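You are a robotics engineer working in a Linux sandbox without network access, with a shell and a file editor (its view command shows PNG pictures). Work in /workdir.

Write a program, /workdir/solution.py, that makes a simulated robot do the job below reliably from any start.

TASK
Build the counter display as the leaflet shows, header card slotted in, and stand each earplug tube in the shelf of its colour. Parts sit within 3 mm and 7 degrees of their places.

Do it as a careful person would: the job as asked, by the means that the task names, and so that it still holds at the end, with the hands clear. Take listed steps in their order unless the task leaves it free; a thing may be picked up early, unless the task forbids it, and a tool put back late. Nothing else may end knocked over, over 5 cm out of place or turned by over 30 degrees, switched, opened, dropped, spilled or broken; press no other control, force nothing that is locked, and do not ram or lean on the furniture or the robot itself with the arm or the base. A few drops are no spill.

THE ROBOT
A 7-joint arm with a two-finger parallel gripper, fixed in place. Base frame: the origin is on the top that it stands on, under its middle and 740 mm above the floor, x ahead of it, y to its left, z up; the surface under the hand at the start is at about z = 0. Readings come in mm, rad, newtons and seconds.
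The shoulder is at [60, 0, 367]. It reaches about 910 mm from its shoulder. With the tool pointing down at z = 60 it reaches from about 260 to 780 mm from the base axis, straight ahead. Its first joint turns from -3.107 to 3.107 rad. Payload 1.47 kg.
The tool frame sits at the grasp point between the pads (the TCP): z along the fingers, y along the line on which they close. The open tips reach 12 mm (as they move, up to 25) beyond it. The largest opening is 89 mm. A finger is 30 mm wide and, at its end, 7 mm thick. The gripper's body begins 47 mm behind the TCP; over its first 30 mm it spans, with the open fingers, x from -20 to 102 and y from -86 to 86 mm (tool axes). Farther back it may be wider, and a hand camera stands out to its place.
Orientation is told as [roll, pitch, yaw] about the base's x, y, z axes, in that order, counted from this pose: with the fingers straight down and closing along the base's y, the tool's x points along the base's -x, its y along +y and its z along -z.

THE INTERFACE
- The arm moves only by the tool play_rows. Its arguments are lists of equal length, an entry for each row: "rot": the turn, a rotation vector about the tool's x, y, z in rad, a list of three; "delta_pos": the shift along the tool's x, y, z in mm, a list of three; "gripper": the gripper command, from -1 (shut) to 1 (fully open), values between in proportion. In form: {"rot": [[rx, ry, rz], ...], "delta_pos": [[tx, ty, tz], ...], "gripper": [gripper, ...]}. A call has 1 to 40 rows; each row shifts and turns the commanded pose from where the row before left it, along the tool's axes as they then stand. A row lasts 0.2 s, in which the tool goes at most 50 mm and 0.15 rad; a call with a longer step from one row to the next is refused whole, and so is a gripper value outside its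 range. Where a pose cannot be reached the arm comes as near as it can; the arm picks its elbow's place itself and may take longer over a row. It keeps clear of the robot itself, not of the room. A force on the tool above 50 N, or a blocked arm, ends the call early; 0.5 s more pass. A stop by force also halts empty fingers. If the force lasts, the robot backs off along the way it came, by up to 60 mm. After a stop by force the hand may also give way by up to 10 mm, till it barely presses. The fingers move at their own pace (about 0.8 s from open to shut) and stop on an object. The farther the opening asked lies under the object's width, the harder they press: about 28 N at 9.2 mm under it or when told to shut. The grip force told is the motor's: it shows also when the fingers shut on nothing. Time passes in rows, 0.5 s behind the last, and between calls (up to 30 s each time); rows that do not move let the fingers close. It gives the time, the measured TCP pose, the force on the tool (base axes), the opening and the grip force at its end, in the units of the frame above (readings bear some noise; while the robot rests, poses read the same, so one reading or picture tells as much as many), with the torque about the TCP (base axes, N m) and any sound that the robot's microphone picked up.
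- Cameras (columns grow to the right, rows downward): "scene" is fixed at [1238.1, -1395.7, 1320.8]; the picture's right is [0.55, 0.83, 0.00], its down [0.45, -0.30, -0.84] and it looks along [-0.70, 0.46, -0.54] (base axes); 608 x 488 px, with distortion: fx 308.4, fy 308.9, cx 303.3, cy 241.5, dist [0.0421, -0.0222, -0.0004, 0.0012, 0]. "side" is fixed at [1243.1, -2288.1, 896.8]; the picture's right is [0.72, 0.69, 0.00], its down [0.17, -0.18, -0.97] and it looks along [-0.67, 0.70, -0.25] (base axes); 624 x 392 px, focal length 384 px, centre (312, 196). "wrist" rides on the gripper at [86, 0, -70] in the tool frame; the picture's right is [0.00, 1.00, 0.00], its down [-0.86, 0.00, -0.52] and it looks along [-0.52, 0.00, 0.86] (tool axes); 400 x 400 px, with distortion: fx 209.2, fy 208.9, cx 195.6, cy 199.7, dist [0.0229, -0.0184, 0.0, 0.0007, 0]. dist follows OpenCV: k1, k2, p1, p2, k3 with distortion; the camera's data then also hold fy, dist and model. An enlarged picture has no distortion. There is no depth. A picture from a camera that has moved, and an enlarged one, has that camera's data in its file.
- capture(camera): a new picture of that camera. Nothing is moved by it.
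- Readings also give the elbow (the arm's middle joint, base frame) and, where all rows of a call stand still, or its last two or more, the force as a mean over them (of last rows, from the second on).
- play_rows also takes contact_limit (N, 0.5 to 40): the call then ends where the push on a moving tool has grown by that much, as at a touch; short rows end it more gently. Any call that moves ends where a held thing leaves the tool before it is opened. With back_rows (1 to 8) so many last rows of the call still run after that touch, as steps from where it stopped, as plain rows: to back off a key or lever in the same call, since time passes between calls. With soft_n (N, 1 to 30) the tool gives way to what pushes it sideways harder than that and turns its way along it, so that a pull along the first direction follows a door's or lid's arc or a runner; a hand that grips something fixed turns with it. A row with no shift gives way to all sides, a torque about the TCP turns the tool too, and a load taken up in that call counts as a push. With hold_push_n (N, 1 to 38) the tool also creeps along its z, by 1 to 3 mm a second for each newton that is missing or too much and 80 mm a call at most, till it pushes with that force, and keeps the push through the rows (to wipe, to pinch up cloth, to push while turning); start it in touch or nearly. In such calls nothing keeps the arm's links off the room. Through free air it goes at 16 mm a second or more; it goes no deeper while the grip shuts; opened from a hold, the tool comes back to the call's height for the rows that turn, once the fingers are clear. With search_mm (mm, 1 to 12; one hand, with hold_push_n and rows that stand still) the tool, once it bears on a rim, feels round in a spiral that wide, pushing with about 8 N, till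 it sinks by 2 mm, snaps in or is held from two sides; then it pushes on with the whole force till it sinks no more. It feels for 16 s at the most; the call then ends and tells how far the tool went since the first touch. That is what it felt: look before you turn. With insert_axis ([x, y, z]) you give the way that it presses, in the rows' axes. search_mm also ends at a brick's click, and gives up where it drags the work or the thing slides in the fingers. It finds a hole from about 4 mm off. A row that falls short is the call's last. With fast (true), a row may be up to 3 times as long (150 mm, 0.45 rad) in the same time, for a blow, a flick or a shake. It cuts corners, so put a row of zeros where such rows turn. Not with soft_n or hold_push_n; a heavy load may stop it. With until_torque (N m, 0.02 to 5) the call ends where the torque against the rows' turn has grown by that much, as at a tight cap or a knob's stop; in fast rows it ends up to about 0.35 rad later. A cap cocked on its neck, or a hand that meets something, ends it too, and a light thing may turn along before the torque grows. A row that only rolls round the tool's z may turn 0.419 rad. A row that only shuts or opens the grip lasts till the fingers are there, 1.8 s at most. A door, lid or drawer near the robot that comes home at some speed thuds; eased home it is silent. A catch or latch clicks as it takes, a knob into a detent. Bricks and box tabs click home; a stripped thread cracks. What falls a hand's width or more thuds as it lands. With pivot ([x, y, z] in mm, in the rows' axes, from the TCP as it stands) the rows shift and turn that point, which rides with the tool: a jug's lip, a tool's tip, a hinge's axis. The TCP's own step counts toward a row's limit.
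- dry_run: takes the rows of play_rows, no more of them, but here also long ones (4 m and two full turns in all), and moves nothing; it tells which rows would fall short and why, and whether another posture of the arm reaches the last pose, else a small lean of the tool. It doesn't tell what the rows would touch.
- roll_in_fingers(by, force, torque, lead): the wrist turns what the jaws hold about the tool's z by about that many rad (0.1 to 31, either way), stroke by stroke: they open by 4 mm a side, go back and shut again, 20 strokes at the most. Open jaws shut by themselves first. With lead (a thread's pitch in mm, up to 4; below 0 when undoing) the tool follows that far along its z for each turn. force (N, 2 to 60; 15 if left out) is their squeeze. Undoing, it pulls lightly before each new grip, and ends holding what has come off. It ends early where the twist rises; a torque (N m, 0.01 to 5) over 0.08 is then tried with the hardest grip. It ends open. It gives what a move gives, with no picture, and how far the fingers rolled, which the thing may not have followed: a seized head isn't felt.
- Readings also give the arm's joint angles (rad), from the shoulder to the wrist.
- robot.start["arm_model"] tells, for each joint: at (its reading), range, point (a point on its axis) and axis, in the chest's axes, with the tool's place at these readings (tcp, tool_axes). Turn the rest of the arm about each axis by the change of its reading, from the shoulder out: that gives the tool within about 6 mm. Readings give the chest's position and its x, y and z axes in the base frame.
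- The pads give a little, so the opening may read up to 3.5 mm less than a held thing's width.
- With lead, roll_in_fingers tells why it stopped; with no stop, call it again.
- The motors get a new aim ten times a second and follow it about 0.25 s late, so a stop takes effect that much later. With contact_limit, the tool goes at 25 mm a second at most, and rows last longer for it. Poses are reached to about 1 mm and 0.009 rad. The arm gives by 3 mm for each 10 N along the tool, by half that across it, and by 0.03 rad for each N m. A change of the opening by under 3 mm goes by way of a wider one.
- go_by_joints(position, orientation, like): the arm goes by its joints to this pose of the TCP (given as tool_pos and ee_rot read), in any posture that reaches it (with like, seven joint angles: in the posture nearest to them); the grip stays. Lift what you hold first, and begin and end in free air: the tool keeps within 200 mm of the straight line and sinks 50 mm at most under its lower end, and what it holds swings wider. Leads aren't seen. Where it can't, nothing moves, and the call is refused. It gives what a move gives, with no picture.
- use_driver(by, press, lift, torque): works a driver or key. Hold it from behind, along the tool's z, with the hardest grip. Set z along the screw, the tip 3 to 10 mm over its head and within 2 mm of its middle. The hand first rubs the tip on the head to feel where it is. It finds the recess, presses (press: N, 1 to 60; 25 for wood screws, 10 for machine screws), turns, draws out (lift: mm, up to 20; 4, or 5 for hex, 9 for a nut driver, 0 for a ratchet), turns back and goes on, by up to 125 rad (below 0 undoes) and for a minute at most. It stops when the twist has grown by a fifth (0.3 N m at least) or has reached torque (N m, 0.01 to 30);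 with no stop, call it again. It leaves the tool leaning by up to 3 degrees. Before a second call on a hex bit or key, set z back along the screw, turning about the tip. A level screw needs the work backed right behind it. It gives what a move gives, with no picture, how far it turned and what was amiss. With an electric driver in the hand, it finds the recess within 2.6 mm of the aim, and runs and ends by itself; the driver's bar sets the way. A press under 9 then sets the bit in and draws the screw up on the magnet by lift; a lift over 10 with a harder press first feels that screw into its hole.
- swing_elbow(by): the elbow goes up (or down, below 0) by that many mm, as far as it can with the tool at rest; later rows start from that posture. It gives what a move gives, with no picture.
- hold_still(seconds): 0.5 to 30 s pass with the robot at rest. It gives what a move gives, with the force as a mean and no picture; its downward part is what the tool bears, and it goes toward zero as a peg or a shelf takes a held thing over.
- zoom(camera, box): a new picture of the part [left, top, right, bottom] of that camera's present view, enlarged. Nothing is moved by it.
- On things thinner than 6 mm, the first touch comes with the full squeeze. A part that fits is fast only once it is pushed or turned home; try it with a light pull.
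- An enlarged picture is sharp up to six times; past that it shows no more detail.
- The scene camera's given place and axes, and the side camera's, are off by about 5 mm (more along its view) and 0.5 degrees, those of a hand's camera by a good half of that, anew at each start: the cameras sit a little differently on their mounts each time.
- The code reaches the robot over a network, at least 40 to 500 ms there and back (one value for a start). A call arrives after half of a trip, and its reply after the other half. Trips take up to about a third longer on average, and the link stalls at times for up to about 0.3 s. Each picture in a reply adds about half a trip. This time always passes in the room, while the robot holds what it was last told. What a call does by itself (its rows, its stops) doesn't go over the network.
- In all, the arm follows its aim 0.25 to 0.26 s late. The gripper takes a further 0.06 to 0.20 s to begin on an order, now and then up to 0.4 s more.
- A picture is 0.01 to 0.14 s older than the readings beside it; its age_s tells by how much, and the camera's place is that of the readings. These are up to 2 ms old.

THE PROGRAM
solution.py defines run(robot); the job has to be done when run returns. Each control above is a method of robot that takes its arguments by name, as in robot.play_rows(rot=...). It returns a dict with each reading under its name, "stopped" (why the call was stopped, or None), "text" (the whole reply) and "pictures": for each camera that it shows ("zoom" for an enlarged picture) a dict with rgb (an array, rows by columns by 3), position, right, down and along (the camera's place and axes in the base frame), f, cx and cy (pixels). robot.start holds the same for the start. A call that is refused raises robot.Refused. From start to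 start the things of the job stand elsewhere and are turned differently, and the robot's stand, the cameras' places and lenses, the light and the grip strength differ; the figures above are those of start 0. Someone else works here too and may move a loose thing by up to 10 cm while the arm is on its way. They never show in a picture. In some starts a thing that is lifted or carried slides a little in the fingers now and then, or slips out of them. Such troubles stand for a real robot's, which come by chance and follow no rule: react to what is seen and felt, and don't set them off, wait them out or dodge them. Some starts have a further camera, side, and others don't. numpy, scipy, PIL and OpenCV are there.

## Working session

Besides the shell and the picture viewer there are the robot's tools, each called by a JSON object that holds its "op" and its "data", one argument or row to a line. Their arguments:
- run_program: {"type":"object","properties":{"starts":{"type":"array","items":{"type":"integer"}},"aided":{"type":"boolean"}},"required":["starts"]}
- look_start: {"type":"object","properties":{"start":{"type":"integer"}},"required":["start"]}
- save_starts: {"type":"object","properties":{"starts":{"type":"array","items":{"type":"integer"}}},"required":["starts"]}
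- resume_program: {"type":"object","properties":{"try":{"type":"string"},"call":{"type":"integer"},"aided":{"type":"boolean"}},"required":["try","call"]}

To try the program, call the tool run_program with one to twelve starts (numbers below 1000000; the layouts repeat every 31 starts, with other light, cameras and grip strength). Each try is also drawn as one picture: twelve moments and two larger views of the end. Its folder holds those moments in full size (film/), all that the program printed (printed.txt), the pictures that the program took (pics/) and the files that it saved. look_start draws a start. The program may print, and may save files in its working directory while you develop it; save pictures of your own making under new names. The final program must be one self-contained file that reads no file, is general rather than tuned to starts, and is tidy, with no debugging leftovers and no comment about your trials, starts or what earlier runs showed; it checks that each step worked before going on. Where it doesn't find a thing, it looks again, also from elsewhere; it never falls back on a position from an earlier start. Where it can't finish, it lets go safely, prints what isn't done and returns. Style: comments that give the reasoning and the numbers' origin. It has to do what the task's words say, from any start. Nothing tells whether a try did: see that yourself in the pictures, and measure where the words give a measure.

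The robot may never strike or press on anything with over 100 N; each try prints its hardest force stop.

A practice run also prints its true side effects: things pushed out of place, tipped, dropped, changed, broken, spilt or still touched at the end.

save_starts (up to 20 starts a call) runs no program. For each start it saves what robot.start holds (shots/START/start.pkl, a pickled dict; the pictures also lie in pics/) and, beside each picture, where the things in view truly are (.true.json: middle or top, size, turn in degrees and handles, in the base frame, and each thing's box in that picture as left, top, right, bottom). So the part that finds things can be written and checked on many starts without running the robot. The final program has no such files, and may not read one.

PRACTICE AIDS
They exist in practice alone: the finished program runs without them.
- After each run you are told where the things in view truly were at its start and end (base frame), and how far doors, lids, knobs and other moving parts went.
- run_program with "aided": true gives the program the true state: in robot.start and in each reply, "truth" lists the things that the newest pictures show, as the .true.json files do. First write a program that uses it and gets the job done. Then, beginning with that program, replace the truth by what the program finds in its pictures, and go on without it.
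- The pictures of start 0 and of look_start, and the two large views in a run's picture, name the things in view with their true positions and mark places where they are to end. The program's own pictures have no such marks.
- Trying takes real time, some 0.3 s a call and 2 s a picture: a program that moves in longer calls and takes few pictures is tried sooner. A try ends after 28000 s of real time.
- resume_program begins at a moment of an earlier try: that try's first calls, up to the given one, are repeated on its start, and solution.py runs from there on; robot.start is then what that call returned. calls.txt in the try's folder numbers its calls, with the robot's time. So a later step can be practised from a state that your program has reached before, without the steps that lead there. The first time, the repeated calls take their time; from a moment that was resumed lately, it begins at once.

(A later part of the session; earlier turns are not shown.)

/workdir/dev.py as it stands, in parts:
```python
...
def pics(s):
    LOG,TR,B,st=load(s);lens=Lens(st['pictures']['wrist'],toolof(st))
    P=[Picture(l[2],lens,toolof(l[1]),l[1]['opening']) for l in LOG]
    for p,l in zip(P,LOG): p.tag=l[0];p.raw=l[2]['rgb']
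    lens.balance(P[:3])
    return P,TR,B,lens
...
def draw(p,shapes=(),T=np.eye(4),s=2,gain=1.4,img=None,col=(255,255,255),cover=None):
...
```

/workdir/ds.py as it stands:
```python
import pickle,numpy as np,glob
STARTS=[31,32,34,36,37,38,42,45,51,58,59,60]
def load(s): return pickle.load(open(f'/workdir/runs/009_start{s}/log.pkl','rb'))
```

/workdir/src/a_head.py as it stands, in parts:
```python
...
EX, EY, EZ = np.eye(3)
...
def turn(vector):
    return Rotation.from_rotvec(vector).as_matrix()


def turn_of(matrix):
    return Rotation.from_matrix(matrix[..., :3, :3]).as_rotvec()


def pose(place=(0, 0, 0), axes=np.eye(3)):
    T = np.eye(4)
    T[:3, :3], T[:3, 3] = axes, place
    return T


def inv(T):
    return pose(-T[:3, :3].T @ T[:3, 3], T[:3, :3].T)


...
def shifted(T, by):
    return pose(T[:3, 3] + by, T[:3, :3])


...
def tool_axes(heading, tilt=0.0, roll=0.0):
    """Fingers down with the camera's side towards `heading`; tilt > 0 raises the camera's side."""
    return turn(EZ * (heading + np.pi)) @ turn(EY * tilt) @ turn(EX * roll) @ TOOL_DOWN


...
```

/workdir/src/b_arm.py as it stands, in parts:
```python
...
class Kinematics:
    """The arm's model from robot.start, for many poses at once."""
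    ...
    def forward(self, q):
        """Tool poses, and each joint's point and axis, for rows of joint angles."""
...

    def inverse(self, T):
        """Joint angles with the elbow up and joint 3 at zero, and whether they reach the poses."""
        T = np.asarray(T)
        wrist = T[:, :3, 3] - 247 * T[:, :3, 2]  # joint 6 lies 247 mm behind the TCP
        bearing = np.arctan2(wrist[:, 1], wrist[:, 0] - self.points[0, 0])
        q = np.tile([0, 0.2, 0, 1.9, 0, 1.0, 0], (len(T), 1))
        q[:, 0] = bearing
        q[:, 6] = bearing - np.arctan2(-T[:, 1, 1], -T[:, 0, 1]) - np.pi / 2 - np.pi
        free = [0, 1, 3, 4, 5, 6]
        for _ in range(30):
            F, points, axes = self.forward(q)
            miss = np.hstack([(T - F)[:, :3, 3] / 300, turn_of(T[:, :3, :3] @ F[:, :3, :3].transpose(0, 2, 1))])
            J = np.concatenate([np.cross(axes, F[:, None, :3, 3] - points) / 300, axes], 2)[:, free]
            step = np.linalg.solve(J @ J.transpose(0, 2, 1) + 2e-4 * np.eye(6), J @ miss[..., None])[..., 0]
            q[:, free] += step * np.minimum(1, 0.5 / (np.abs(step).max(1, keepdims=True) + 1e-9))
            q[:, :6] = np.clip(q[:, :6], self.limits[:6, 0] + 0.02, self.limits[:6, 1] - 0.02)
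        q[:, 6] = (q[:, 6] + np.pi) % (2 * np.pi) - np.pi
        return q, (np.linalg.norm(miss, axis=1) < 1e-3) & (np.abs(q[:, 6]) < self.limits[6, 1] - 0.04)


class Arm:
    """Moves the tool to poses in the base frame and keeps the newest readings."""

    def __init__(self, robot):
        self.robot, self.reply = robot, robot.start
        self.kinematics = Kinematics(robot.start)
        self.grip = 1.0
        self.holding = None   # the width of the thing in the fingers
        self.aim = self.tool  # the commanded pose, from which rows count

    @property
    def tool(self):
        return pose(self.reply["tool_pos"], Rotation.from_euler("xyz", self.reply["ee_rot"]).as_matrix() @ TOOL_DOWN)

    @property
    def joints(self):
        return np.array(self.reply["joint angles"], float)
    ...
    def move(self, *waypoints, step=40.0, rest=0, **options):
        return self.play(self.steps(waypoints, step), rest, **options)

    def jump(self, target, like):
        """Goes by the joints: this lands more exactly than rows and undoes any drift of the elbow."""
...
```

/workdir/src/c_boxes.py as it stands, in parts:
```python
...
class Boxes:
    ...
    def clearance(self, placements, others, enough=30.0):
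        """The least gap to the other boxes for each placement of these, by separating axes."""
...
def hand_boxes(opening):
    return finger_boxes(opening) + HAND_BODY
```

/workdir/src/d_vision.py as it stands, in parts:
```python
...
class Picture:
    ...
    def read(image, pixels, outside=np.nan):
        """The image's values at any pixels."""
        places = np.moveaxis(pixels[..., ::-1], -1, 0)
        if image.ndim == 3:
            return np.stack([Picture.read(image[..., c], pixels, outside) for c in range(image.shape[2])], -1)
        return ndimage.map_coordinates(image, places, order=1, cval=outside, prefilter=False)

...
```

View /workdir/start0/pics/000_scene.png

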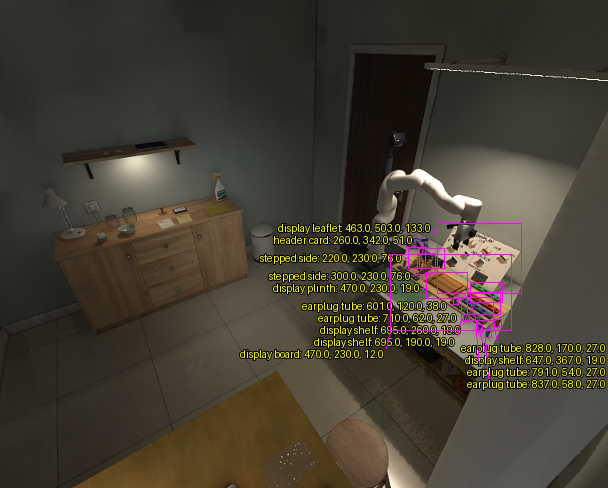

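```bash
cd /workdir && python3 tab.py 0 2>&1 | grep -v 'leaflet\|stepped\|board:' | sed 's/ tool .*//' | cut -c1-260 | head -100; ls runs/010_start23 runs/010_start23/film | head -30
```

```text
0 board [470. 230.] 0.0 robot@ [-470, -230]
   shelf 3 [225,30,19]y0r742 [177,137,19]y178r743 [225,-40,19]y0r720
    tube 6 [358,-60,27]r845 [240,-168,27]r712 [131,-110,38]r612 [321,-176,27]r792 [-83,-169,9]y178T90r391 [367,-172,27]r839
1 board [470. 130.] 0.0 robot@ [-470, -130]
   shelf 3 [225,30,19]y0r713 [275,97,19]y-12r778 [373,-114,8]y97r843
    tube 9 [276,-197,27]r749 [-287,-60,38]r195 [-208,62,38]r324 [-126,-19,38]r361 [100,115,38]r620 [132,103,38]r645 [155,-12,38]r636 [-271,176,27]r365 [-46,-112,38]r424
   d side:[-250,0,76]y0 [-170,0,76]y0 r card:[-210,112,51]y0 eaflet:[-23,267,133]y1
2 board [424. -29.] -45.0 robot@ [-320, -280]
   shelf 3 [225,31,19]y0r627 [247,119,19]y-174r693 [225,-40,19]y0r595
    tube 8 [322,-156,27]r654 [-252,87,38]r373 [-90,109,38]r452 [119,83,38]r569 [302,-203,27]r626 [255,-183,27]r582 [-57,-169,27]r285 [384,-128,27]r720
3 board [470. 180.] 0.0 robot@ [-470, -180]
   shelf 3 [384,-64,13]y-110T7r861 [228,63,19]y-23r739 [225,-40,19]y0r708
    tube 9 [-35,-168,9]y7T90r435 [-201,75,38]r370 [-290,-71,38]r210 [-212,-44,38]r291 [313,170,9]y5T90r857 [-90,125,38]r487 [308,-137,38]r779 [-194,-110,38]r284 [-38,106,38]r518
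   d side:[-250,0,76]y0 [-170,0,76]y0 r card:[-210,112,51]y0 towel:[-456,255,20]
4 board [424. -29.] -45.0 robot@ [-320, -280]
   shelf 3 [225,31,19]y0r627 [225,100,19]y0r664 [225,-40,19]y0r595
    tube 8 [322,-152,27]r654 [-38,-167,27]r303 [-126,-33,38]r314 [372,55,9]y-87T90r768 [257,-196,27]r583 [383,-134,27]r717 [-137,66,38]r391 [291,-82,38]r642
5 board [424. -29.] -45.0 robot@ [-320, -280]
   shelf 3 [225,31,19]y0r627 [351,26,14]y-90T25r737 [225,-40,19]y0r595
    tube 7 [146,130,38]r620 [-144,-49,38]r290 [-52,-160,27]r294 [285,-158,27]r617 [-132,-8,38]r330 [395,-113,27]r734 [247,98,38]r681
6 board [ 280. -320.] -90.0 robot@ [-320, -280]
   shelf 3 [225,30,19]y0r626 [11,148,15]y0T31r541 [312,-38,19]y176r676
    tube 9 [348,-181,27]r675 [-308,65,38]r345 [-121,-85,38]r278 [-134,-44,38]r300 [390,-97,27]r733 [-137,51,38]r378 [354,22,27]r738 [-216,-18,38]r281 [288,-165,27]r618
   d side:[-250,0,76]y0 [-170,0,76]y0 r card:[-210,112,51]y0 eaflet:[-4,276,133]y-1
7 board [424. -29.] -45.0 robot@ [-320, -280]
   shelf 3 [257,29,19]y-177r654 [254,170,16]y87T5r729 [225,-40,19]y0r595
    tube 8 [371,-53,9]y-89T90r727 [-134,-38,38]r305 [-29,-171,27]r311 [255,-167,9]y-177T90r585 [131,-110,38]r481 [107,118,38]r583 [-76,-152,27]r275 [306,-181,27]r634
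8 board [424. -29.] -45.0 robot@ [-320, -280]
   shelf 3 [225,31,19]y0r627 [257,150,17]y93T6r719 [225,-40,19]y0r595
    tube 8 [101,113,38]r576 [-138,55,38]r381 [-120,-5,38]r340 [351,49,27]r747 [-60,-119,38]r306 [245,-194,27]r571 [-65,125,38]r478 [291,-168,27]r621
9 board [320. 280.] 0.0 robot@ [-320, -280]
   shelf 3 [397,-108,8]y114r737 [324,93,19]y36r744 [225,-40,19]y0r595
    tube 6 [174,39,38]r588 [-22,115,38]r494 [196,2,38]r588 [320,-135,38]r656 [235,-199,27]r560 [281,-210,27]r605
10 board [424. -29.] -45.0 robot@ [-320, -280]
   shelf 3 [225,31,19]y0r627 [315,142,18]y143T9r762 [225,-40,19]y0r595
    tube 5 [264,-152,27]r597 [117,150,27]r613 [131,-110,38]r481 [-67,-124,38]r297 [385,-73,27]r734
11 board [ 280. -120.] -90.0 robot@ [-120, -280]
   shelf 3 [245,24,19]y-174r475 [225,100,19]y0r513 [225,-40,19]y0r420
    tube 8 [365,21,27]r570 [-317,21,38]r359 [-225,33,38]r330 [356,-191,27]r484 [370,-47,9]y96T90r542 [334,-178,9]y-180T90r465 [-103,166,18]y-63T68r446 [274,-138,38]r418
   d side:[-250,0,76]y0 [-170,0,76]y0 r card:[-210,112,51]y0 eaflet:[-33,275,133]y-2 towel:[-457,255,20]
12 board [320. 280.] 0.0 robot@ [-320, -280]
   shelf 3 [225,30,19]y0r626 [225,100,19]y0r664 [225,-40,19]y0r595
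    tube 8 [350,-19,27]r719 [-208,-25,38]r278 [-87,-172,27]r256 [281,165,27]r747 [314,-182,27]r641 [356,-137,27]r690 [-137,-22,38]r316 [242,-155,27]r575
   d side:[-250,0,76]y0 [-170,0,76]y0 r card:[-210,112,51]y0 eaflet:[-31,255,133]y1 plinth:[0,0,19]y0
13 board [320. 280.] 0.0 robot@ [-320, -280]
   shelf 3 [225,30,19]y0r626 [198,119,19]y-178r653 [225,-40,19]y0r595
    tube 8 [368,26,9]y86T90r752 [-56,-162,27]r289 [-125,-30,38]r317 [326,-154,27]r658 [249,-167,27]r580 [337,-48,38]r696 [-73,-108,38]r300 [173,-110,38]r521
14 board [424. -29.] -45.0 robot@ [-320, -280]
   shelf 3 [225,31,19]y0r627 [252,97,19]y-4r685 [310,-179,8]y178r638
    tube 7 [236,-22,38]r613 [-120,66,38]r399 [-111,166,22]y-174T54r492 [380,-109,27]r720 [-70,-202,27]r262 [371,-13,9]y-100T90r740 [336,-130,38]r673
15 board [320. 280.] 0.0 robot@ [-320, -280]
   shelf 3 [225,30,19]y0r626 [225,100,19]y0r664 [225,-40,19]y0r595
    tube 6 [308,-199,27]r633 [397,-100,27]r739 [259,-191,27]r585 [257,-110,38]r601 [16,104,38]r510 [365,-12,27]r735
16 board [320. 280.] 0.0 robot@ [-320, -280]
   shelf 3 [225,30,19]y0r626 [271,116,19]y-166r711 [383,-105,8]y-109r724
    tube 9 [311,-77,38]r662 [-124,18,38]r356 [-88,-105,38]r290 [-207,23,38]r323 [304,-195,27]r629 [149,151,27]r636 [273,-38,38]r640 [-85,123,38]r466 [-33,-168,27]r308
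   d side:[-250,0,76]y0 [-170,0,76]y0 r card:[-210,112,51]y0 plinth:[0,0,19]y0
17 board [320. 280.] 0.0 robot@ [-320, -280]
   shelf 3 [212,15,19]y179r608 [225,100,19]y0r664 [225,-40,19]y0r595
    tube 6 [377,-48,27]r734 [295,168,9]y-9T90r760 [237,154,27]r706 [379,-121,27]r716 [-36,121,38]r491 [-47,-163,27]r297
18 board [320. 280.] 0.0 robot@ [-320, -280]
   shelf 3 [225,30,19]y0r626 [130,126,19]y-4r606 [225,-40,19]y0r595
    tube 9 [367,4,27]r743 [-315,-9,38]r271 [-278,81,38]r363 [-127,44,38]r377 [226,-168,9]y-26T90r557 [362,-95,27]r706 [260,-216,9]y-163T90r583 [-134,-28,38]r313 [389,-141,27]r722
   d side:[-250,0,76]y0 [-170,0,76]y0 r card:[-210,112,51]y0 plinth:[0,0,19]y0
19 board [ 280. -120.] -90.0 robot@ [-120, -280]
   shelf 3 [225,30,19]y0r463 [285,81,19]y-3r542 [353,-170,8]y-171r485
    tube 9 [381,-73,27]r542 [-204,-26,38]r267 [-313,-7,38]r334 [-214,54,38]r346 [290,139,38]r586 [237,162,27]r568 [257,-110,38]r413 [-305,-60,38]r287 [3,112,38]r410
   d side:[-250,0,76]y0 [-170,0,76]y0 r card:[-210,112,51]y0 eaflet:[-41,271,133]y2
20 board [ 280. -120.] -90.0 robot@ [-120, -280]
   shelf 3 [225,30,19]y0r463 [353,-55,14]y-87T20r523 [225,-40,19]y0r420
    tube 8 [150,124,38]r485 [-136,-8,38]r272 [1,111,38]r409 [-307,83,38]r408 [305,129,38]r589 [262,-207,27]r388 [280,173,27]r604 [215,137,38]r534
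21 board [495. -99.] -45.0 robot@ [-420, -280]
   shelf 3 [257,36,19]y-174r747 [213,113,19]y9r745 [225,-40,19]y0r688
    tube 8 [321,-201,27]r745 [-320,75,38]r369 [-84,-171,27]r353 [367,-154,27]r797 [-17,134,38]r578 [390,-94,27]r831 [-285,-7,38]r305 [173,-110,38]r617
22 board [320. 280.] 0.0 robot@ [-320, -280]
   shelf 3 [346,13,18]y-176T7r727 [225,100,19]y0r664 [225,-40,19]y0r595
    tube 8 [361,-64,27]r714 [-152,-110,38]r239 [-259,139,38]r423 [265,-210,27]r589 [-141,21,38]r350 [328,-151,27]r660 [-62,-174,27]r278 [259,-160,27]r591
23 board [420. 280.] 0.0 robot@ [-420, -280]
   shelf 3 [225,30,19]y0r715 [225,100,19]y0r748 [225,-40,19]y0r688
    tube 9 [367,-104,27]r806 [-315,74,38]r369 [-125,69,38]r456 [-236,-110,38]r250 [269,-160,27]r699 [299,-110,38]r738 [-75,-149,27]r369 [-131,-11,38]r394 [350,-195,27]r774
   d side:[-250,0,76]y0 [-170,0,76]y0 r card:[-210,112,51]y0 plinth:[0,0,19]y0
24 board [470. 230.] 0.0 robot@ [-470, -230]
   shelf 3 [225,30,19]y0r742 [225,100,19]y0r769 [225,-40,19]y0r720
    tube 9 [381,-30,27]r874 [-291,-53,38]r251 [-78,119,38]r524 [-311,39,38]r312 [284,-151,27]r758 [-123,-30,38]r400 [350,41,27]r863 [-213,-40,38]r319 [350,-117,27]r827
   d side:[-250,0,76]y0 [-170,0,76]y0 r card:[-210,112,51]y0 eaflet:[25,279,133]y1
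25 board [ 280. -120.] -90.0 robot@ [-120, -280]
   shelf 3 [225,30,19]y0r463 [250,87,19]y-180r521 [225,-40,19]y0r420
    tube 7 [351,-111,27]r500 [-305,172,9]y5T90r488 [362,22,27]r568 [308,-169,27]r442 [371,-65,27]r536 [-319,30,38]r368 [361,-28,27]r543
26 board [424. -29.] -45.0 robot@ [-320, -280]
   shelf 3 [225,31,19]y0r627 [288,164,16]y64T6r752 [225,-40,19]y0r595
    tube 8 [238,-191,27]r564 [-129,-66,38]r286 [-27,-210,27]r301 [367,29,9]y-91T90r753 [312,-154,27]r644 [394,-78,27]r742 [-62,-164,27]r282 [350,-62,27]r704
27 board [520. 130.] 0.0 robot@ [-520, -130]
   shelf 3 [225,30,19]y0r761 [225,100,19]y0r779 [225,-40,19]y0r750
    tube 5 [341,-162,27]r861 [-236,-110,38]r284 [220,168,9]y178T90r797 [-72,-107,38]r448 [-63,-199,27]r462
   d side:[-250,0,76]y0 [-170,0,76]y0 r card:[-210,112,51]y0
28 board [424. -29.] -45.0 robot@ [-320, -280]
   shelf 3 [225,31,19]y0r627 [319,111,19]y-177r748 [225,-40,19]y0r595
    tube 9 [11,169,22]y-72T54r557 [-277,31,38]r313 [-248,187,27]r472 [-201,-12,38]r293 [396,-132,27]r731 [237,-168,9]y-176T90r568 [339,-126,38]r676 [-123,75,38]r405 [-38,-177,27]r300
   d side:[-250,0,76]y0 [-170,0,76]y0 r card:[-210,112,51]y0 towel:[-457,256,20]
29 board [320. 280.] 0.0 robot@ [-320, -280]
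runs/010_start23:
calls.txt
film
film.png
pics
printed.txt
solution.py

runs/010_start23/film:
00_0s.png
01_15s.png
02_34s.png
03_46s.png
04_61s.png
05_73s.png
06_98s.png
07_111s.png
08_125s.png
09_147s.png
10_176s.png
11_209s.png
```

```bash
cd /workdir && cat mont.py && python3 -c "
from dev import *
P,TR,B,l=pics(34)
ims=[draw(P[i],s=1,gain=1.3) for i in (1,3,4,5,11,13)]
W=Image.new('RGB',(1200,800))
for i,im in enumerate(ims): W.paste(im,(400*(i%3),400*(i//3)))
W.save('v/a.png')
"
```

```text
import sys
from PIL import Image, ImageDraw
def mont(files,out,cols=4,scale=1,labels=None):
    ims=[Image.open(f).convert('RGB') if isinstance(f,str) else f for f in files]
    ims=[i.resize((int(i.width*scale),int(i.height*scale)),Image.LANCZOS) for i in ims]
    w=max(i.width for i in ims);h=max(i.height for i in ims)
    rows=(len(ims)+cols-1)//cols
    M=Image.new('RGB',(w*cols,h*rows))
    d=ImageDraw.Draw(M)
    for k,i in enumerate(ims):
        M.paste(i,((k%cols)*w,(k//cols)*h))
        d.text(((k%cols)*w+3,(k//cols)*h+3),str(labels[k] if labels else (files[k][-22:] if isinstance(files[k],str) else k)),fill=(255,255,0))
    M.save(out)
if __name__=='__main__':
    mont(sys.argv[4:],sys.argv[1],int(sys.argv[2]),float(sys.argv[3]))
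```

View /workdir/v/a.png

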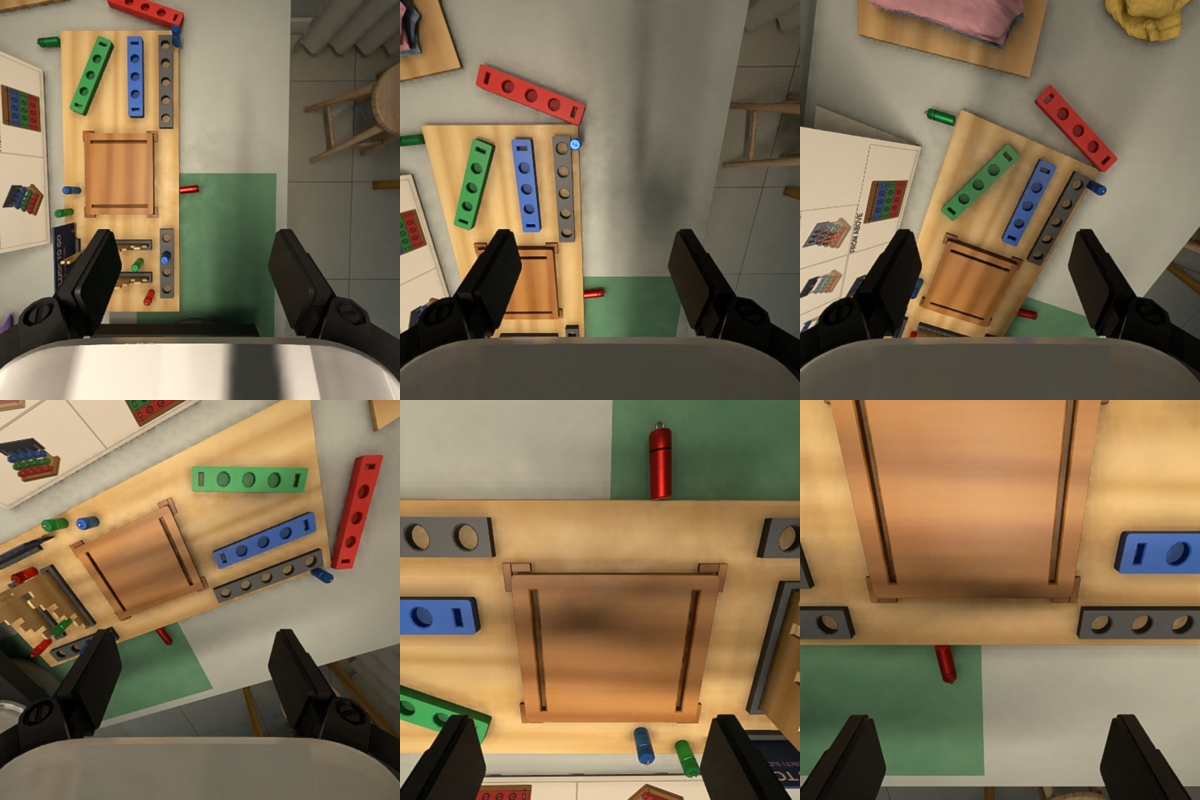

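```bash
cd /workdir && python3 -c "
import pickle
print(sorted({(s['pictures']['wrist']['rgb'].shape[:2],round(s['pictures']['wrist']['f'],-1)) for s in (pickle.load(open(f'shots/{i}/start.pkl','rb')) for i in range(31))}))
s=pickle.load(open('shots/1/start.pkl','rb'));print(s['arm_model'])
"
cat > src/t5.py <<'E'
import pickle
def run(robot):
    a=Arm(robot);K=a.kinematics;out=[]
    a.move(shifted(a.aim,[0,0,380-a.aim[2,3]]))
    for b in (0.4,-0.6):
      for hd in (0,np.pi/2,-np.pi/2,2.6):
        u=np.array([np.cos(b),np.sin(b),0]);o=np.array([60,0,0.])
        T=pose(o+380*u+[0,0,330],tool_axes(b+hd));a.jump(T,K.inverse([T])[0][0])
        for z in (50,130,250,390):
          for lean in (-0.6,-0.3,0,0.3):
            if b<0 and (z not in(50,250) or lean not in(0,-0.3)): continue
            R=turn(-np.cross(EZ,u)*lean)@tool_axes(b+hd)
            Ts=[pose(o+r*u+[0,0,z],R) for r in np.arange(400,20,-10)]
            st=[inv(A)@B for A,B in zip([a.aim]+Ts,Ts)]
            r=robot.dry_run(rot=[turn_of(S).tolist() for S in st],delta_pos=[S[:3,3].tolist() for S in st],gripper=[1]*len(st))
            out.append((b,hd,z,lean,Ts,r['text']))
    pickle.dump((out,robot.start['arm_model'],robot.start['chest position']),open('log.pkl','wb'))
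E
cat src/a_head.py src/b_arm.py src/t5.py > solution.py
```

```text
[((400, 400), 210.0)]
{'at': [0.97197, -0.09512, 0.13579, 2.09422, 0.01414, 1.14179, -2.03977], 'range': [[-3.05433, 3.05433], [-2.02458, 2.05949], [-3.05433, 3.05433], [-0.05236, 3.15905], [-3.05433, 3.05433], [-1.65806, 3.10669], [-3.05433, 3.05433]], 'point': [[60.0, 0.0, 0.0], [60.0, 0.0, 0.0], [44.3, -23.0, 291.7], [67.6, 23.8, 296.7], [222.2, 330.8, 224.6], [222.2, 330.8, 224.6], [256.6, 398.6, 127.6]], 'axis': [[0.0, 0.0, 1.0], [-0.826, 0.5636, 0.0], [-0.0535, -0.0784, 0.9955], [-0.8944, 0.4472, -0.0128], [0.4114, 0.8109, -0.4161], [-0.8918, 0.4525, 0.0], [-0.0001, -0.0001, -1.0]], 'slides': [False, False, False, False, False, False, False], 'tcp': [256.5, 398.5, -22.2], 'tool_axes': [[-1.0, 0.0005, 0.0001], [0.0005, 1.0, -0.0001], [-0.0001, -0.0001, -1.0]]}
```

{"op": "run_program", "data": {
  "starts": [32],
  "aided": true
}}

```text
start 32: the program ran to its end; ended at 53 s after 89 calls; force stops 0; side effects: none; picture: runs/011_start32/film.png
truly, at the start (base frame, mm): stepped side middle [220.0, 130.0, 76.0], turned 0.0 degrees; stepped side middle [300.0, 130.0, 76.0], turned 0.0 degrees; display shelf middle [695.0, 160.0, 19.0], turned 0.0 degrees; earplug tube middle [746.0, -67.0, 27.0], turned 117.0 degrees; earplug tube middle [262.0, 192.0, 38.0], turned -116.0 degrees; display shelf middle [745.0, 227.0, 19.0], turned -12.0 degrees; earplug tube middle [344.0, 111.0, 38.0], turned -80.0 degrees; earplug tube middle [570.0, 245.0, 38.0], turned -97.0 degrees; earplug tube middle [602.0, 233.0, 38.0], turned 1.0 degrees; display shelf middle [843.0, 16.0, 8.0], turned 97.0 degrees; earplug tube middle [625.0, 118.0, 38.0], turned 132.0 degrees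; earplug tube middle [424.0, 18.0, 38.0], turned -83.0 degrees; header card middle [260.0, 242.0, 51.0], turned 0.0 degrees; display leaflet middle [447.0, 397.0, 133.0], turned 1.0 degrees; display plinth middle [470.0, 130.0, 19.0], turned 0.0 degrees; display board middle [470.0, 130.0, 12.0], turned 0.0 degrees
truly, at the end (base frame, mm): stepped side middle [220.0, 130.0, 76.0], turned 0.0 degrees; stepped side middle [300.0, 130.0, 76.0], turned 0.0 degrees; display shelf middle [695.0, 160.0, 19.0], turned 0.0 degrees; earplug tube middle [746.0, -67.0, 27.0], turned 117.0 degrees; display shelf middle [745.0, 227.0, 19.0], turned -12.0 degrees; earplug tube middle [344.0, 111.0, 38.0], turned -80.0 degrees; earplug tube middle [570.0, 245.0, 38.0], turned -97.0 degrees; earplug tube middle [602.0, 233.0, 38.0], turned 1.0 degrees; display shelf middle [843.0, 16.0, 8.0], turned 97.0 degrees; earplug tube middle [625.0, 118.0, 38.0], turned 132.0 degrees; earplug tube middle [424.0, 18.0, 38.0], turned -83.0 degrees; header card middle [260.0, 242.0, 51.0], turned 0.0 degrees
```

```bash
cd /workdir && python3 -c "
from dev import *
out,m,c=pickle.load(open('runs/011_start32/log.pkl','rb'))
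print(out[0][5][:900]);print(len(out[0][5]));print(out[2][5][:700])
"
```

```text
would fall short: row 30, 31, 32, 33, 34, 35, 36, 37, 38 (row 30: the arm would meet the robot's body; short by 5.0 mm and 0.0 rad; no clear posture reaches the last pose from here)
181
would fall short: row 28, 29, 30, 31, 32, 33, 34, 35, 36, 37, 38 (row 28: the arm would meet the robot's body; short by 9.0 mm and 0.0 rad; no clear posture reaches the last pose from here)
```

```bash
cd /workdir && python3 -c "
from dev import *
import re
out,m,c=pickle.load(open('runs/011_start32/log.pkl','rb'))
K=Kinematics({'arm_model':m,'chest position':c})
for b,hd,z,lean,Ts,t in out:
    g=re.search(r'\(row (\d+): ([^;]*)',t)
    if not g: print(b,hd,z,lean,t[:50]);continue
    i=int(g.group(1))-1;T=Ts[max(i-1,0)];q,ok=K.inverse([T]);F,p,a=K.forward(q)
    d=hand_boxes(89).clearance([T],Boxes(ROBOT_BOXES.poses[:1],ROBOT_BOXES.halves[:1]),200)[0];d2=hand_boxes(89).clearance([T],Boxes(ROBOT_BOXES.poses[1:],ROBOT_BOXES.halves[1:]),200)[0]
    print(b,round(hd,1),z,lean,'last r',400-10*(i-1),g.group(2)[-16:],ok[0],'q4 %.2f q6 %.2f'%(q[0,3],q[0,5]),'w %d %d'%(np.hypot(p[0,5,0]-60,p[0,5,1]),p[0,5,2]),int(d),int(d2))
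" | awk 'NR<=48 || NR>64' 
```

```text
0.4 0 50 -0.6 last r 120 the robot's body True q4 2.91 q6 0.60 w 196 296 -6 50
0.4 0 50 -0.3 last r 120 at the shoulder) False q4 3.14 q6 0.22 w 127 309 -5 20
0.4 0 50 0 last r 140 the robot's body False q4 3.14 q6 -0.20 w 130 316 2 13
0.4 0 50 0.3 last r 180 the robot's body False q4 3.14 q6 -1.09 w 71 246 8 -19
0.4 0 130 -0.6 last r 90 the robot's body True q4 3.05 q6 1.00 w 166 376 7 16
0.4 0 130 -0.3 last r 110 the robot's body False q4 3.14 q6 0.94 w 130 417 13 10
0.4 0 130 0 last r 180 at the shoulder) False q4 3.14 q6 0.60 w 130 417 51 53
0.4 0 130 0.3 last r 240 the robot's body False q4 3.14 q6 0.04 w 138 389 88 40
0.4 0 250 -0.6 last r 70 the robot's body True q4 2.95 q6 1.66 w 146 496 127 0
0.4 0 250 -0.3 last r 100 the robot's body True q4 3.03 q6 1.59 w 100 508 129 0
0.4 0 250 0 last r 130 the robot's body True q4 3.14 q6 1.54 w 54 496 133 3
0.4 0 250 0.3 last r 190 at the shoulder) False q4 3.14 q6 1.32 w 27 504 129 17
0.4 0 390 -0.6 last r 80 the robot's body True q4 2.55 q6 2.07 w 156 636 200 12
0.4 0 390 -0.3 last r 90 the robot's body True q4 2.61 q6 1.97 w 90 648 200 15
0.4 0 390 0 last r 80 the robot's body True q4 2.70 q6 1.94 w 4 636 200 7
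0.4 0 390 0.3 last r 80 the robot's body True q4 2.78 q6 1.90 w 65 603 200 -3
0.4 1.6 50 -0.6 last r 140 the robot's body True q4 2.84 q6 0.64 w 216 296 -1 31
0.4 1.6 50 -0.3 last r 150 the robot's body True q4 3.07 q6 0.27 w 150 308 2 18
0.4 1.6 50 0 last r 170 the robot's body False q4 3.14 q6 -0.22 w 122 300 -3 19
0.4 1.6 50 0.3 last r 190 the robot's body False q4 3.14 q6 -1.03 w 77 250 -8 -9
0.4 1.6 130 -0.6 last r 130 the robot's body True q4 2.91 q6 0.99 w 206 376 41 15
0.4 1.6 130 -0.3 last r 140 the robot's body True q4 3.13 q6 0.81 w 140 388 27 8
0.4 1.6 130 0 last r 180 at the shoulder) False q4 3.14 q6 0.60 w 130 417 28 28
0.4 1.6 130 0.3 last r 240 the robot's body False q4 3.14 q6 0.04 w 138 389 57 40
0.4 1.6 250 -0.6 last r 120 the robot's body True q4 2.82 q6 1.54 w 196 496 120 6
0.4 1.6 250 -0.3 last r 130 the robot's body True q4 2.96 q6 1.46 w 130 508 137 0
0.4 1.6 250 0 last r 150 the robot's body True q4 3.11 q6 1.40 w 74 496 133 0
0.4 1.6 250 0.3 last r 190 at the shoulder) False q4 3.14 q6 1.32 w 27 504 119 15
0.4 1.6 390 -0.6 last r 100 the robot's body True q4 2.51 q6 2.03 w 176 636 200 -11
0.4 1.6 390 -0.3 last r 120 the robot's body True q4 2.57 q6 1.88 w 120 648 200 1
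0.4 1.6 390 0 last r 130 the robot's body True q4 2.68 q6 1.76 w 54 636 200 0
0.4 1.6 390 0.3 last r 140 the robot's body True q4 2.81 q6 1.65 w 5 603 200 -16
0.4 -1.6 50 -0.6 last r 140 the robot's body True q4 2.84 q6 0.64 w 216 296 -1 31
0.4 -1.6 50 -0.3 last r 150 the robot's body True q4 3.07 q6 0.27 w 150 308 2 18
0.4 -1.6 50 0 last r 170 the robot's body False q4 3.14 q6 -0.22 w 122 300 -3 19
0.4 -1.6 50 0.3 last r 190 the robot's body False q4 3.14 q6 -1.03 w 77 250 -8 -9
0.4 -1.6 130 -0.6 last r 130 the robot's body True q4 2.91 q6 0.99 w 206 376 41 15
0.4 -1.6 130 -0.3 last r 140 the robot's body True q4 3.13 q6 0.81 w 140 388 27 8
0.4 -1.6 130 0 last r 180 at the shoulder) False q4 3.14 q6 0.60 w 130 417 28 28
0.4 -1.6 130 0.3 last r 240 the robot's body False q4 3.14 q6 0.04 w 138 389 57 40
0.4 -1.6 250 -0.6 last r 120 the robot's body True q4 2.82 q6 1.54 w 196 496 120 6
0.4 -1.6 250 -0.3 last r 130 the robot's body True q4 2.96 q6 1.46 w 130 508 137 0
0.4 -1.6 250 0 last r 150 the robot's body True q4 3.11 q6 1.40 w 74 496 133 0
0.4 -1.6 250 0.3 last r 190 at the shoulder) False q4 3.14 q6 1.32 w 27 504 119 15
0.4 -1.6 390 -0.6 last r 100 the robot's body True q4 2.51 q6 2.03 w 176 636 200 -11
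0.4 -1.6 390 -0.3 last r 120 the robot's body True q4 2.57 q6 1.88 w 120 648 200 1
0.4 -1.6 390 0 last r 130 the robot's body True q4 2.68 q6 1.76 w 54 636 200 0
0.4 -1.6 390 0.3 last r 140 the robot's body True q4 2.81 q6 1.65 w 5 603 200 -16
-0.6 0 50 -0.3 last r 140 the robot's body True q4 3.10 q6 0.25 w 140 308 -7 36
-0.6 0 50 0 last r 150 the robot's body False q4 3.14 q6 -0.23 w 126 307 -7 19
-0.6 0 250 -0.3 last r 100 the robot's body True q4 3.03 q6 1.59 w 100 508 129 -3
-0.6 0 250 0 last r 130 the robot's body True q4 3.14 q6 1.54 w 54 496 133 0
-0.6 1.6 50 -0.3 last r 160 the robot's body True q4 3.03 q6 0.29 w 160 308 0 20
-0.6 1.6 50 0 last r 190 at the shoulder) False q4 3.14 q6 -0.18 w 121 297 -2 31
-0.6 1.6 250 -0.3 last r 130 the robot's body True q4 2.96 q6 1.46 w 130 508 131 -8
-0.6 1.6 250 0 last r 160 the robot's body True q4 3.09 q6 1.34 w 84 496 133 1
-0.6 -1.6 50 -0.3 last r 160 the robot's body True q4 3.03 q6 0.29 w 160 308 0 20
-0.6 -1.6 50 0 last r 190 at the shoulder) False q4 3.14 q6 -0.18 w 121 297 -2 31
-0.6 -1.6 250 -0.3 last r 130 the robot's body True q4 2.96 q6 1.46 w 130 508 131 -8
-0.6 -1.6 250 0 last r 150 the robot's body True q4 3.11 q6 1.40 w 74 496 133 -8
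-0.6 2.6 50 -0.3 last r 170 the robot's body True q4 3.00 q6 0.31 w 170 308 -1 45
-0.6 2.6 50 0 last r 190 the robot's body False q4 3.14 q6 -0.18 w 121 297 -3 43
-0.6 2.6 250 -0.3 last r 120 the robot's body True q4 2.98 q6 1.50 w 120 508 137 4
-0.6 2.6 250 0 last r 150 the robot's body True q4 3.11 q6 1.40 w 74 496 133 10
```

```bash
cd /workdir && python3 - <<'E'
import re
s=open('src/b_arm.py').read()
a=s.index('    def inverse(self, T):');b=s.index('class Arm:')
s=s[:a]+'''    def inverse(self, T):
        """Joint angles with the elbow up, and whether they reach the poses.

        Joint 3 stays at zero, unless the elbow has to swing because joint 7 is at the end of its range."""
        T = np.reshape(T, (-1, 4, 4))
        wrist = T[:, :3, 3] - 247 * T[:, :3, 2]  # joint 6 lies 247 mm behind the TCP
        bearing = np.arctan2(wrist[:, 1], wrist[:, 0] - self.points[0, 0])
        q = np.tile([0, 0.2, 0, 1.9, 0, 1.0, 0], (len(T), 1))
        q[:, 0] = bearing
        q[:, 6] = bearing - np.arctan2(-T[:, 1, 1], -T[:, 0, 1]) - 1.5 * np.pi
        reached = self.solve(T, q, np.arange(len(T)), [0, 1, 3, 4, 5, 6])
        q[:, 6] = (q[:, 6] + np.pi) % (2 * np.pi) - np.pi
        end = self.limits[6, 1] - 0.1
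        beyond = np.flatnonzero(reached & (np.abs(q[:, 6]) > end))
        q[:, 6] = np.clip(q[:, 6], -end, end)
        reached[beyond] = self.solve(T, q, beyond, [0, 1, 2, 3, 4, 5])[beyond]
        return q, reached

    def solve(self, T, q, rows, free):
        """Damped Newton steps on the given rows and joints of q; 300 mm count as 1 rad."""
        reached = np.zeros(len(T), bool)
        for _ in range(30):
            if not len(rows):
                break
            F, points, axes = self.forward(q[rows])
            miss = np.hstack([(T[rows] - F)[:, :3, 3] / 300, turn_of(T[rows] @ F.transpose(0, 2, 1) * AXES_ONLY)])
            J = np.concatenate([np.cross(axes, F[:, None, :3, 3] - points) / 300, axes], 2)[:, free]
            step = np.linalg.solve(J @ J.transpose(0, 2, 1) + 2e-4 * np.eye(6), J @ miss[..., None])[..., 0]
            q[np.ix_(rows, free)] += step * np.minimum(1, 0.5 / (np.abs(step).max(1, keepdims=True) + 1e-9))
            q[:, :6] = np.clip(q[:, :6], self.limits[:6, 0] + 0.02, self.limits[:6, 1] - 0.02)
            reached[rows] = np.linalg.norm(miss, axis=1) < 1e-3
            rows = rows[~reached[rows]]
        return reached


'''.replace("turn_of(T[rows] @ F.transpose(0, 2, 1) * AXES_ONLY)])","\n                              turn_of(T[rows, :3, :3] @ F[:, :3, :3].transpose(0, 2, 1))])").replace("/ 300, \n","/ 300,\n")+s[b:]
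open('src/b_arm.py','w').write(s)
E
python3 -c "
from dev import *
K=Kinematics(pickle.load(open('shots/1/start.pkl','rb')))
for r in (700,740,760,770,775,780,785):
    q,ok=K.inverse(pose([r,0,38],tool_axes(0)));print(r,q,ok)
for h in (2.8,2.95,3.05,3.14,-3.05):
    for r in (300,500,700):
        q,ok=K.inverse(pose([r,0,90],tool_axes(h)));print(h,r,q,ok)
T=np.array([pose([np.random.uniform(300,850),np.random.uniform(-300,300),50],tool_axes(np.random.uniform(0,6.3),np.random.uniform(-.8,.8))) for i in range(1000)])
t=time.time();q,ok=K.inverse(T);print(time.time()-t,ok.mean())
"
```

```text
700 [[-0.    0.99  0.    1.4   0.    0.75 -0.  ]] [ True]
740 [[-0.    1.15  0.    1.1   0.    0.89 -0.  ]] [ True]
760 [[-0.    1.26  0.    0.9   0.    0.99 -0.  ]] [ True]
770 [[-0.    1.33  0.    0.75  0.    1.06 -0.  ]] [ True]
775 [[-0.    1.39  0.    0.65  0.    1.11 -0.  ]] [ True]
780 [[-0.    1.5   0.    0.43  0.    1.21 -0.  ]] [ True]
785 [[-0.    1.5   0.    0.44  0.    1.21 -0.  ]] [False]
2.8 300 [[-0.   -0.06  0.    3.05 -0.    0.16 -2.8 ]] [ True]
2.8 500 [[-0.    0.38  0.    2.36 -0.    0.41 -2.8 ]] [ True]
2.8 700 [[-0.    0.88  0.    1.43  0.    0.82 -2.8 ]] [ True]
2.95 300 [[-0.   -0.06  0.    3.05 -0.    0.16 -2.95]] [ True]
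2.95 500 [[-0.    0.38  0.    2.36 -0.    0.41 -2.95]] [ True]
2.95 700 [[ 0.    0.88  0.    1.43  0.    0.82 -2.95]] [ True]
3.05 300 [[ 0.3  -0.07 -0.35  3.05 -0.15  0.16 -2.95]] [ True]
3.05 500 [[-0.16  0.38  0.14  2.35 -0.13  0.41 -2.95]] [ True]
3.05 700 [[-0.12  0.89  0.16  1.43 -0.17  0.83 -2.95]] [ True]
3.14 300 [[ 0.56 -0.08 -0.66  3.04 -0.28  0.17 -2.95]] [ True]
3.14 500 [[-0.3   0.39  0.27  2.35 -0.25  0.42 -2.95]] [ True]
3.14 700 [[-0.24  0.91  0.32  1.42 -0.33  0.86 -2.95]] [ True]
-3.05 300 [[-0.3  -0.07  0.35  3.05  0.15  0.16  2.95]] [ True]
-3.05 500 [[ 0.16  0.38 -0.14  2.35  0.13  0.41  2.95]] [ True]
-3.05 700 [[ 0.12  0.89 -0.16  1.43  0.17  0.83  2.95]] [ True]
0.038094282150268555 0.8
```

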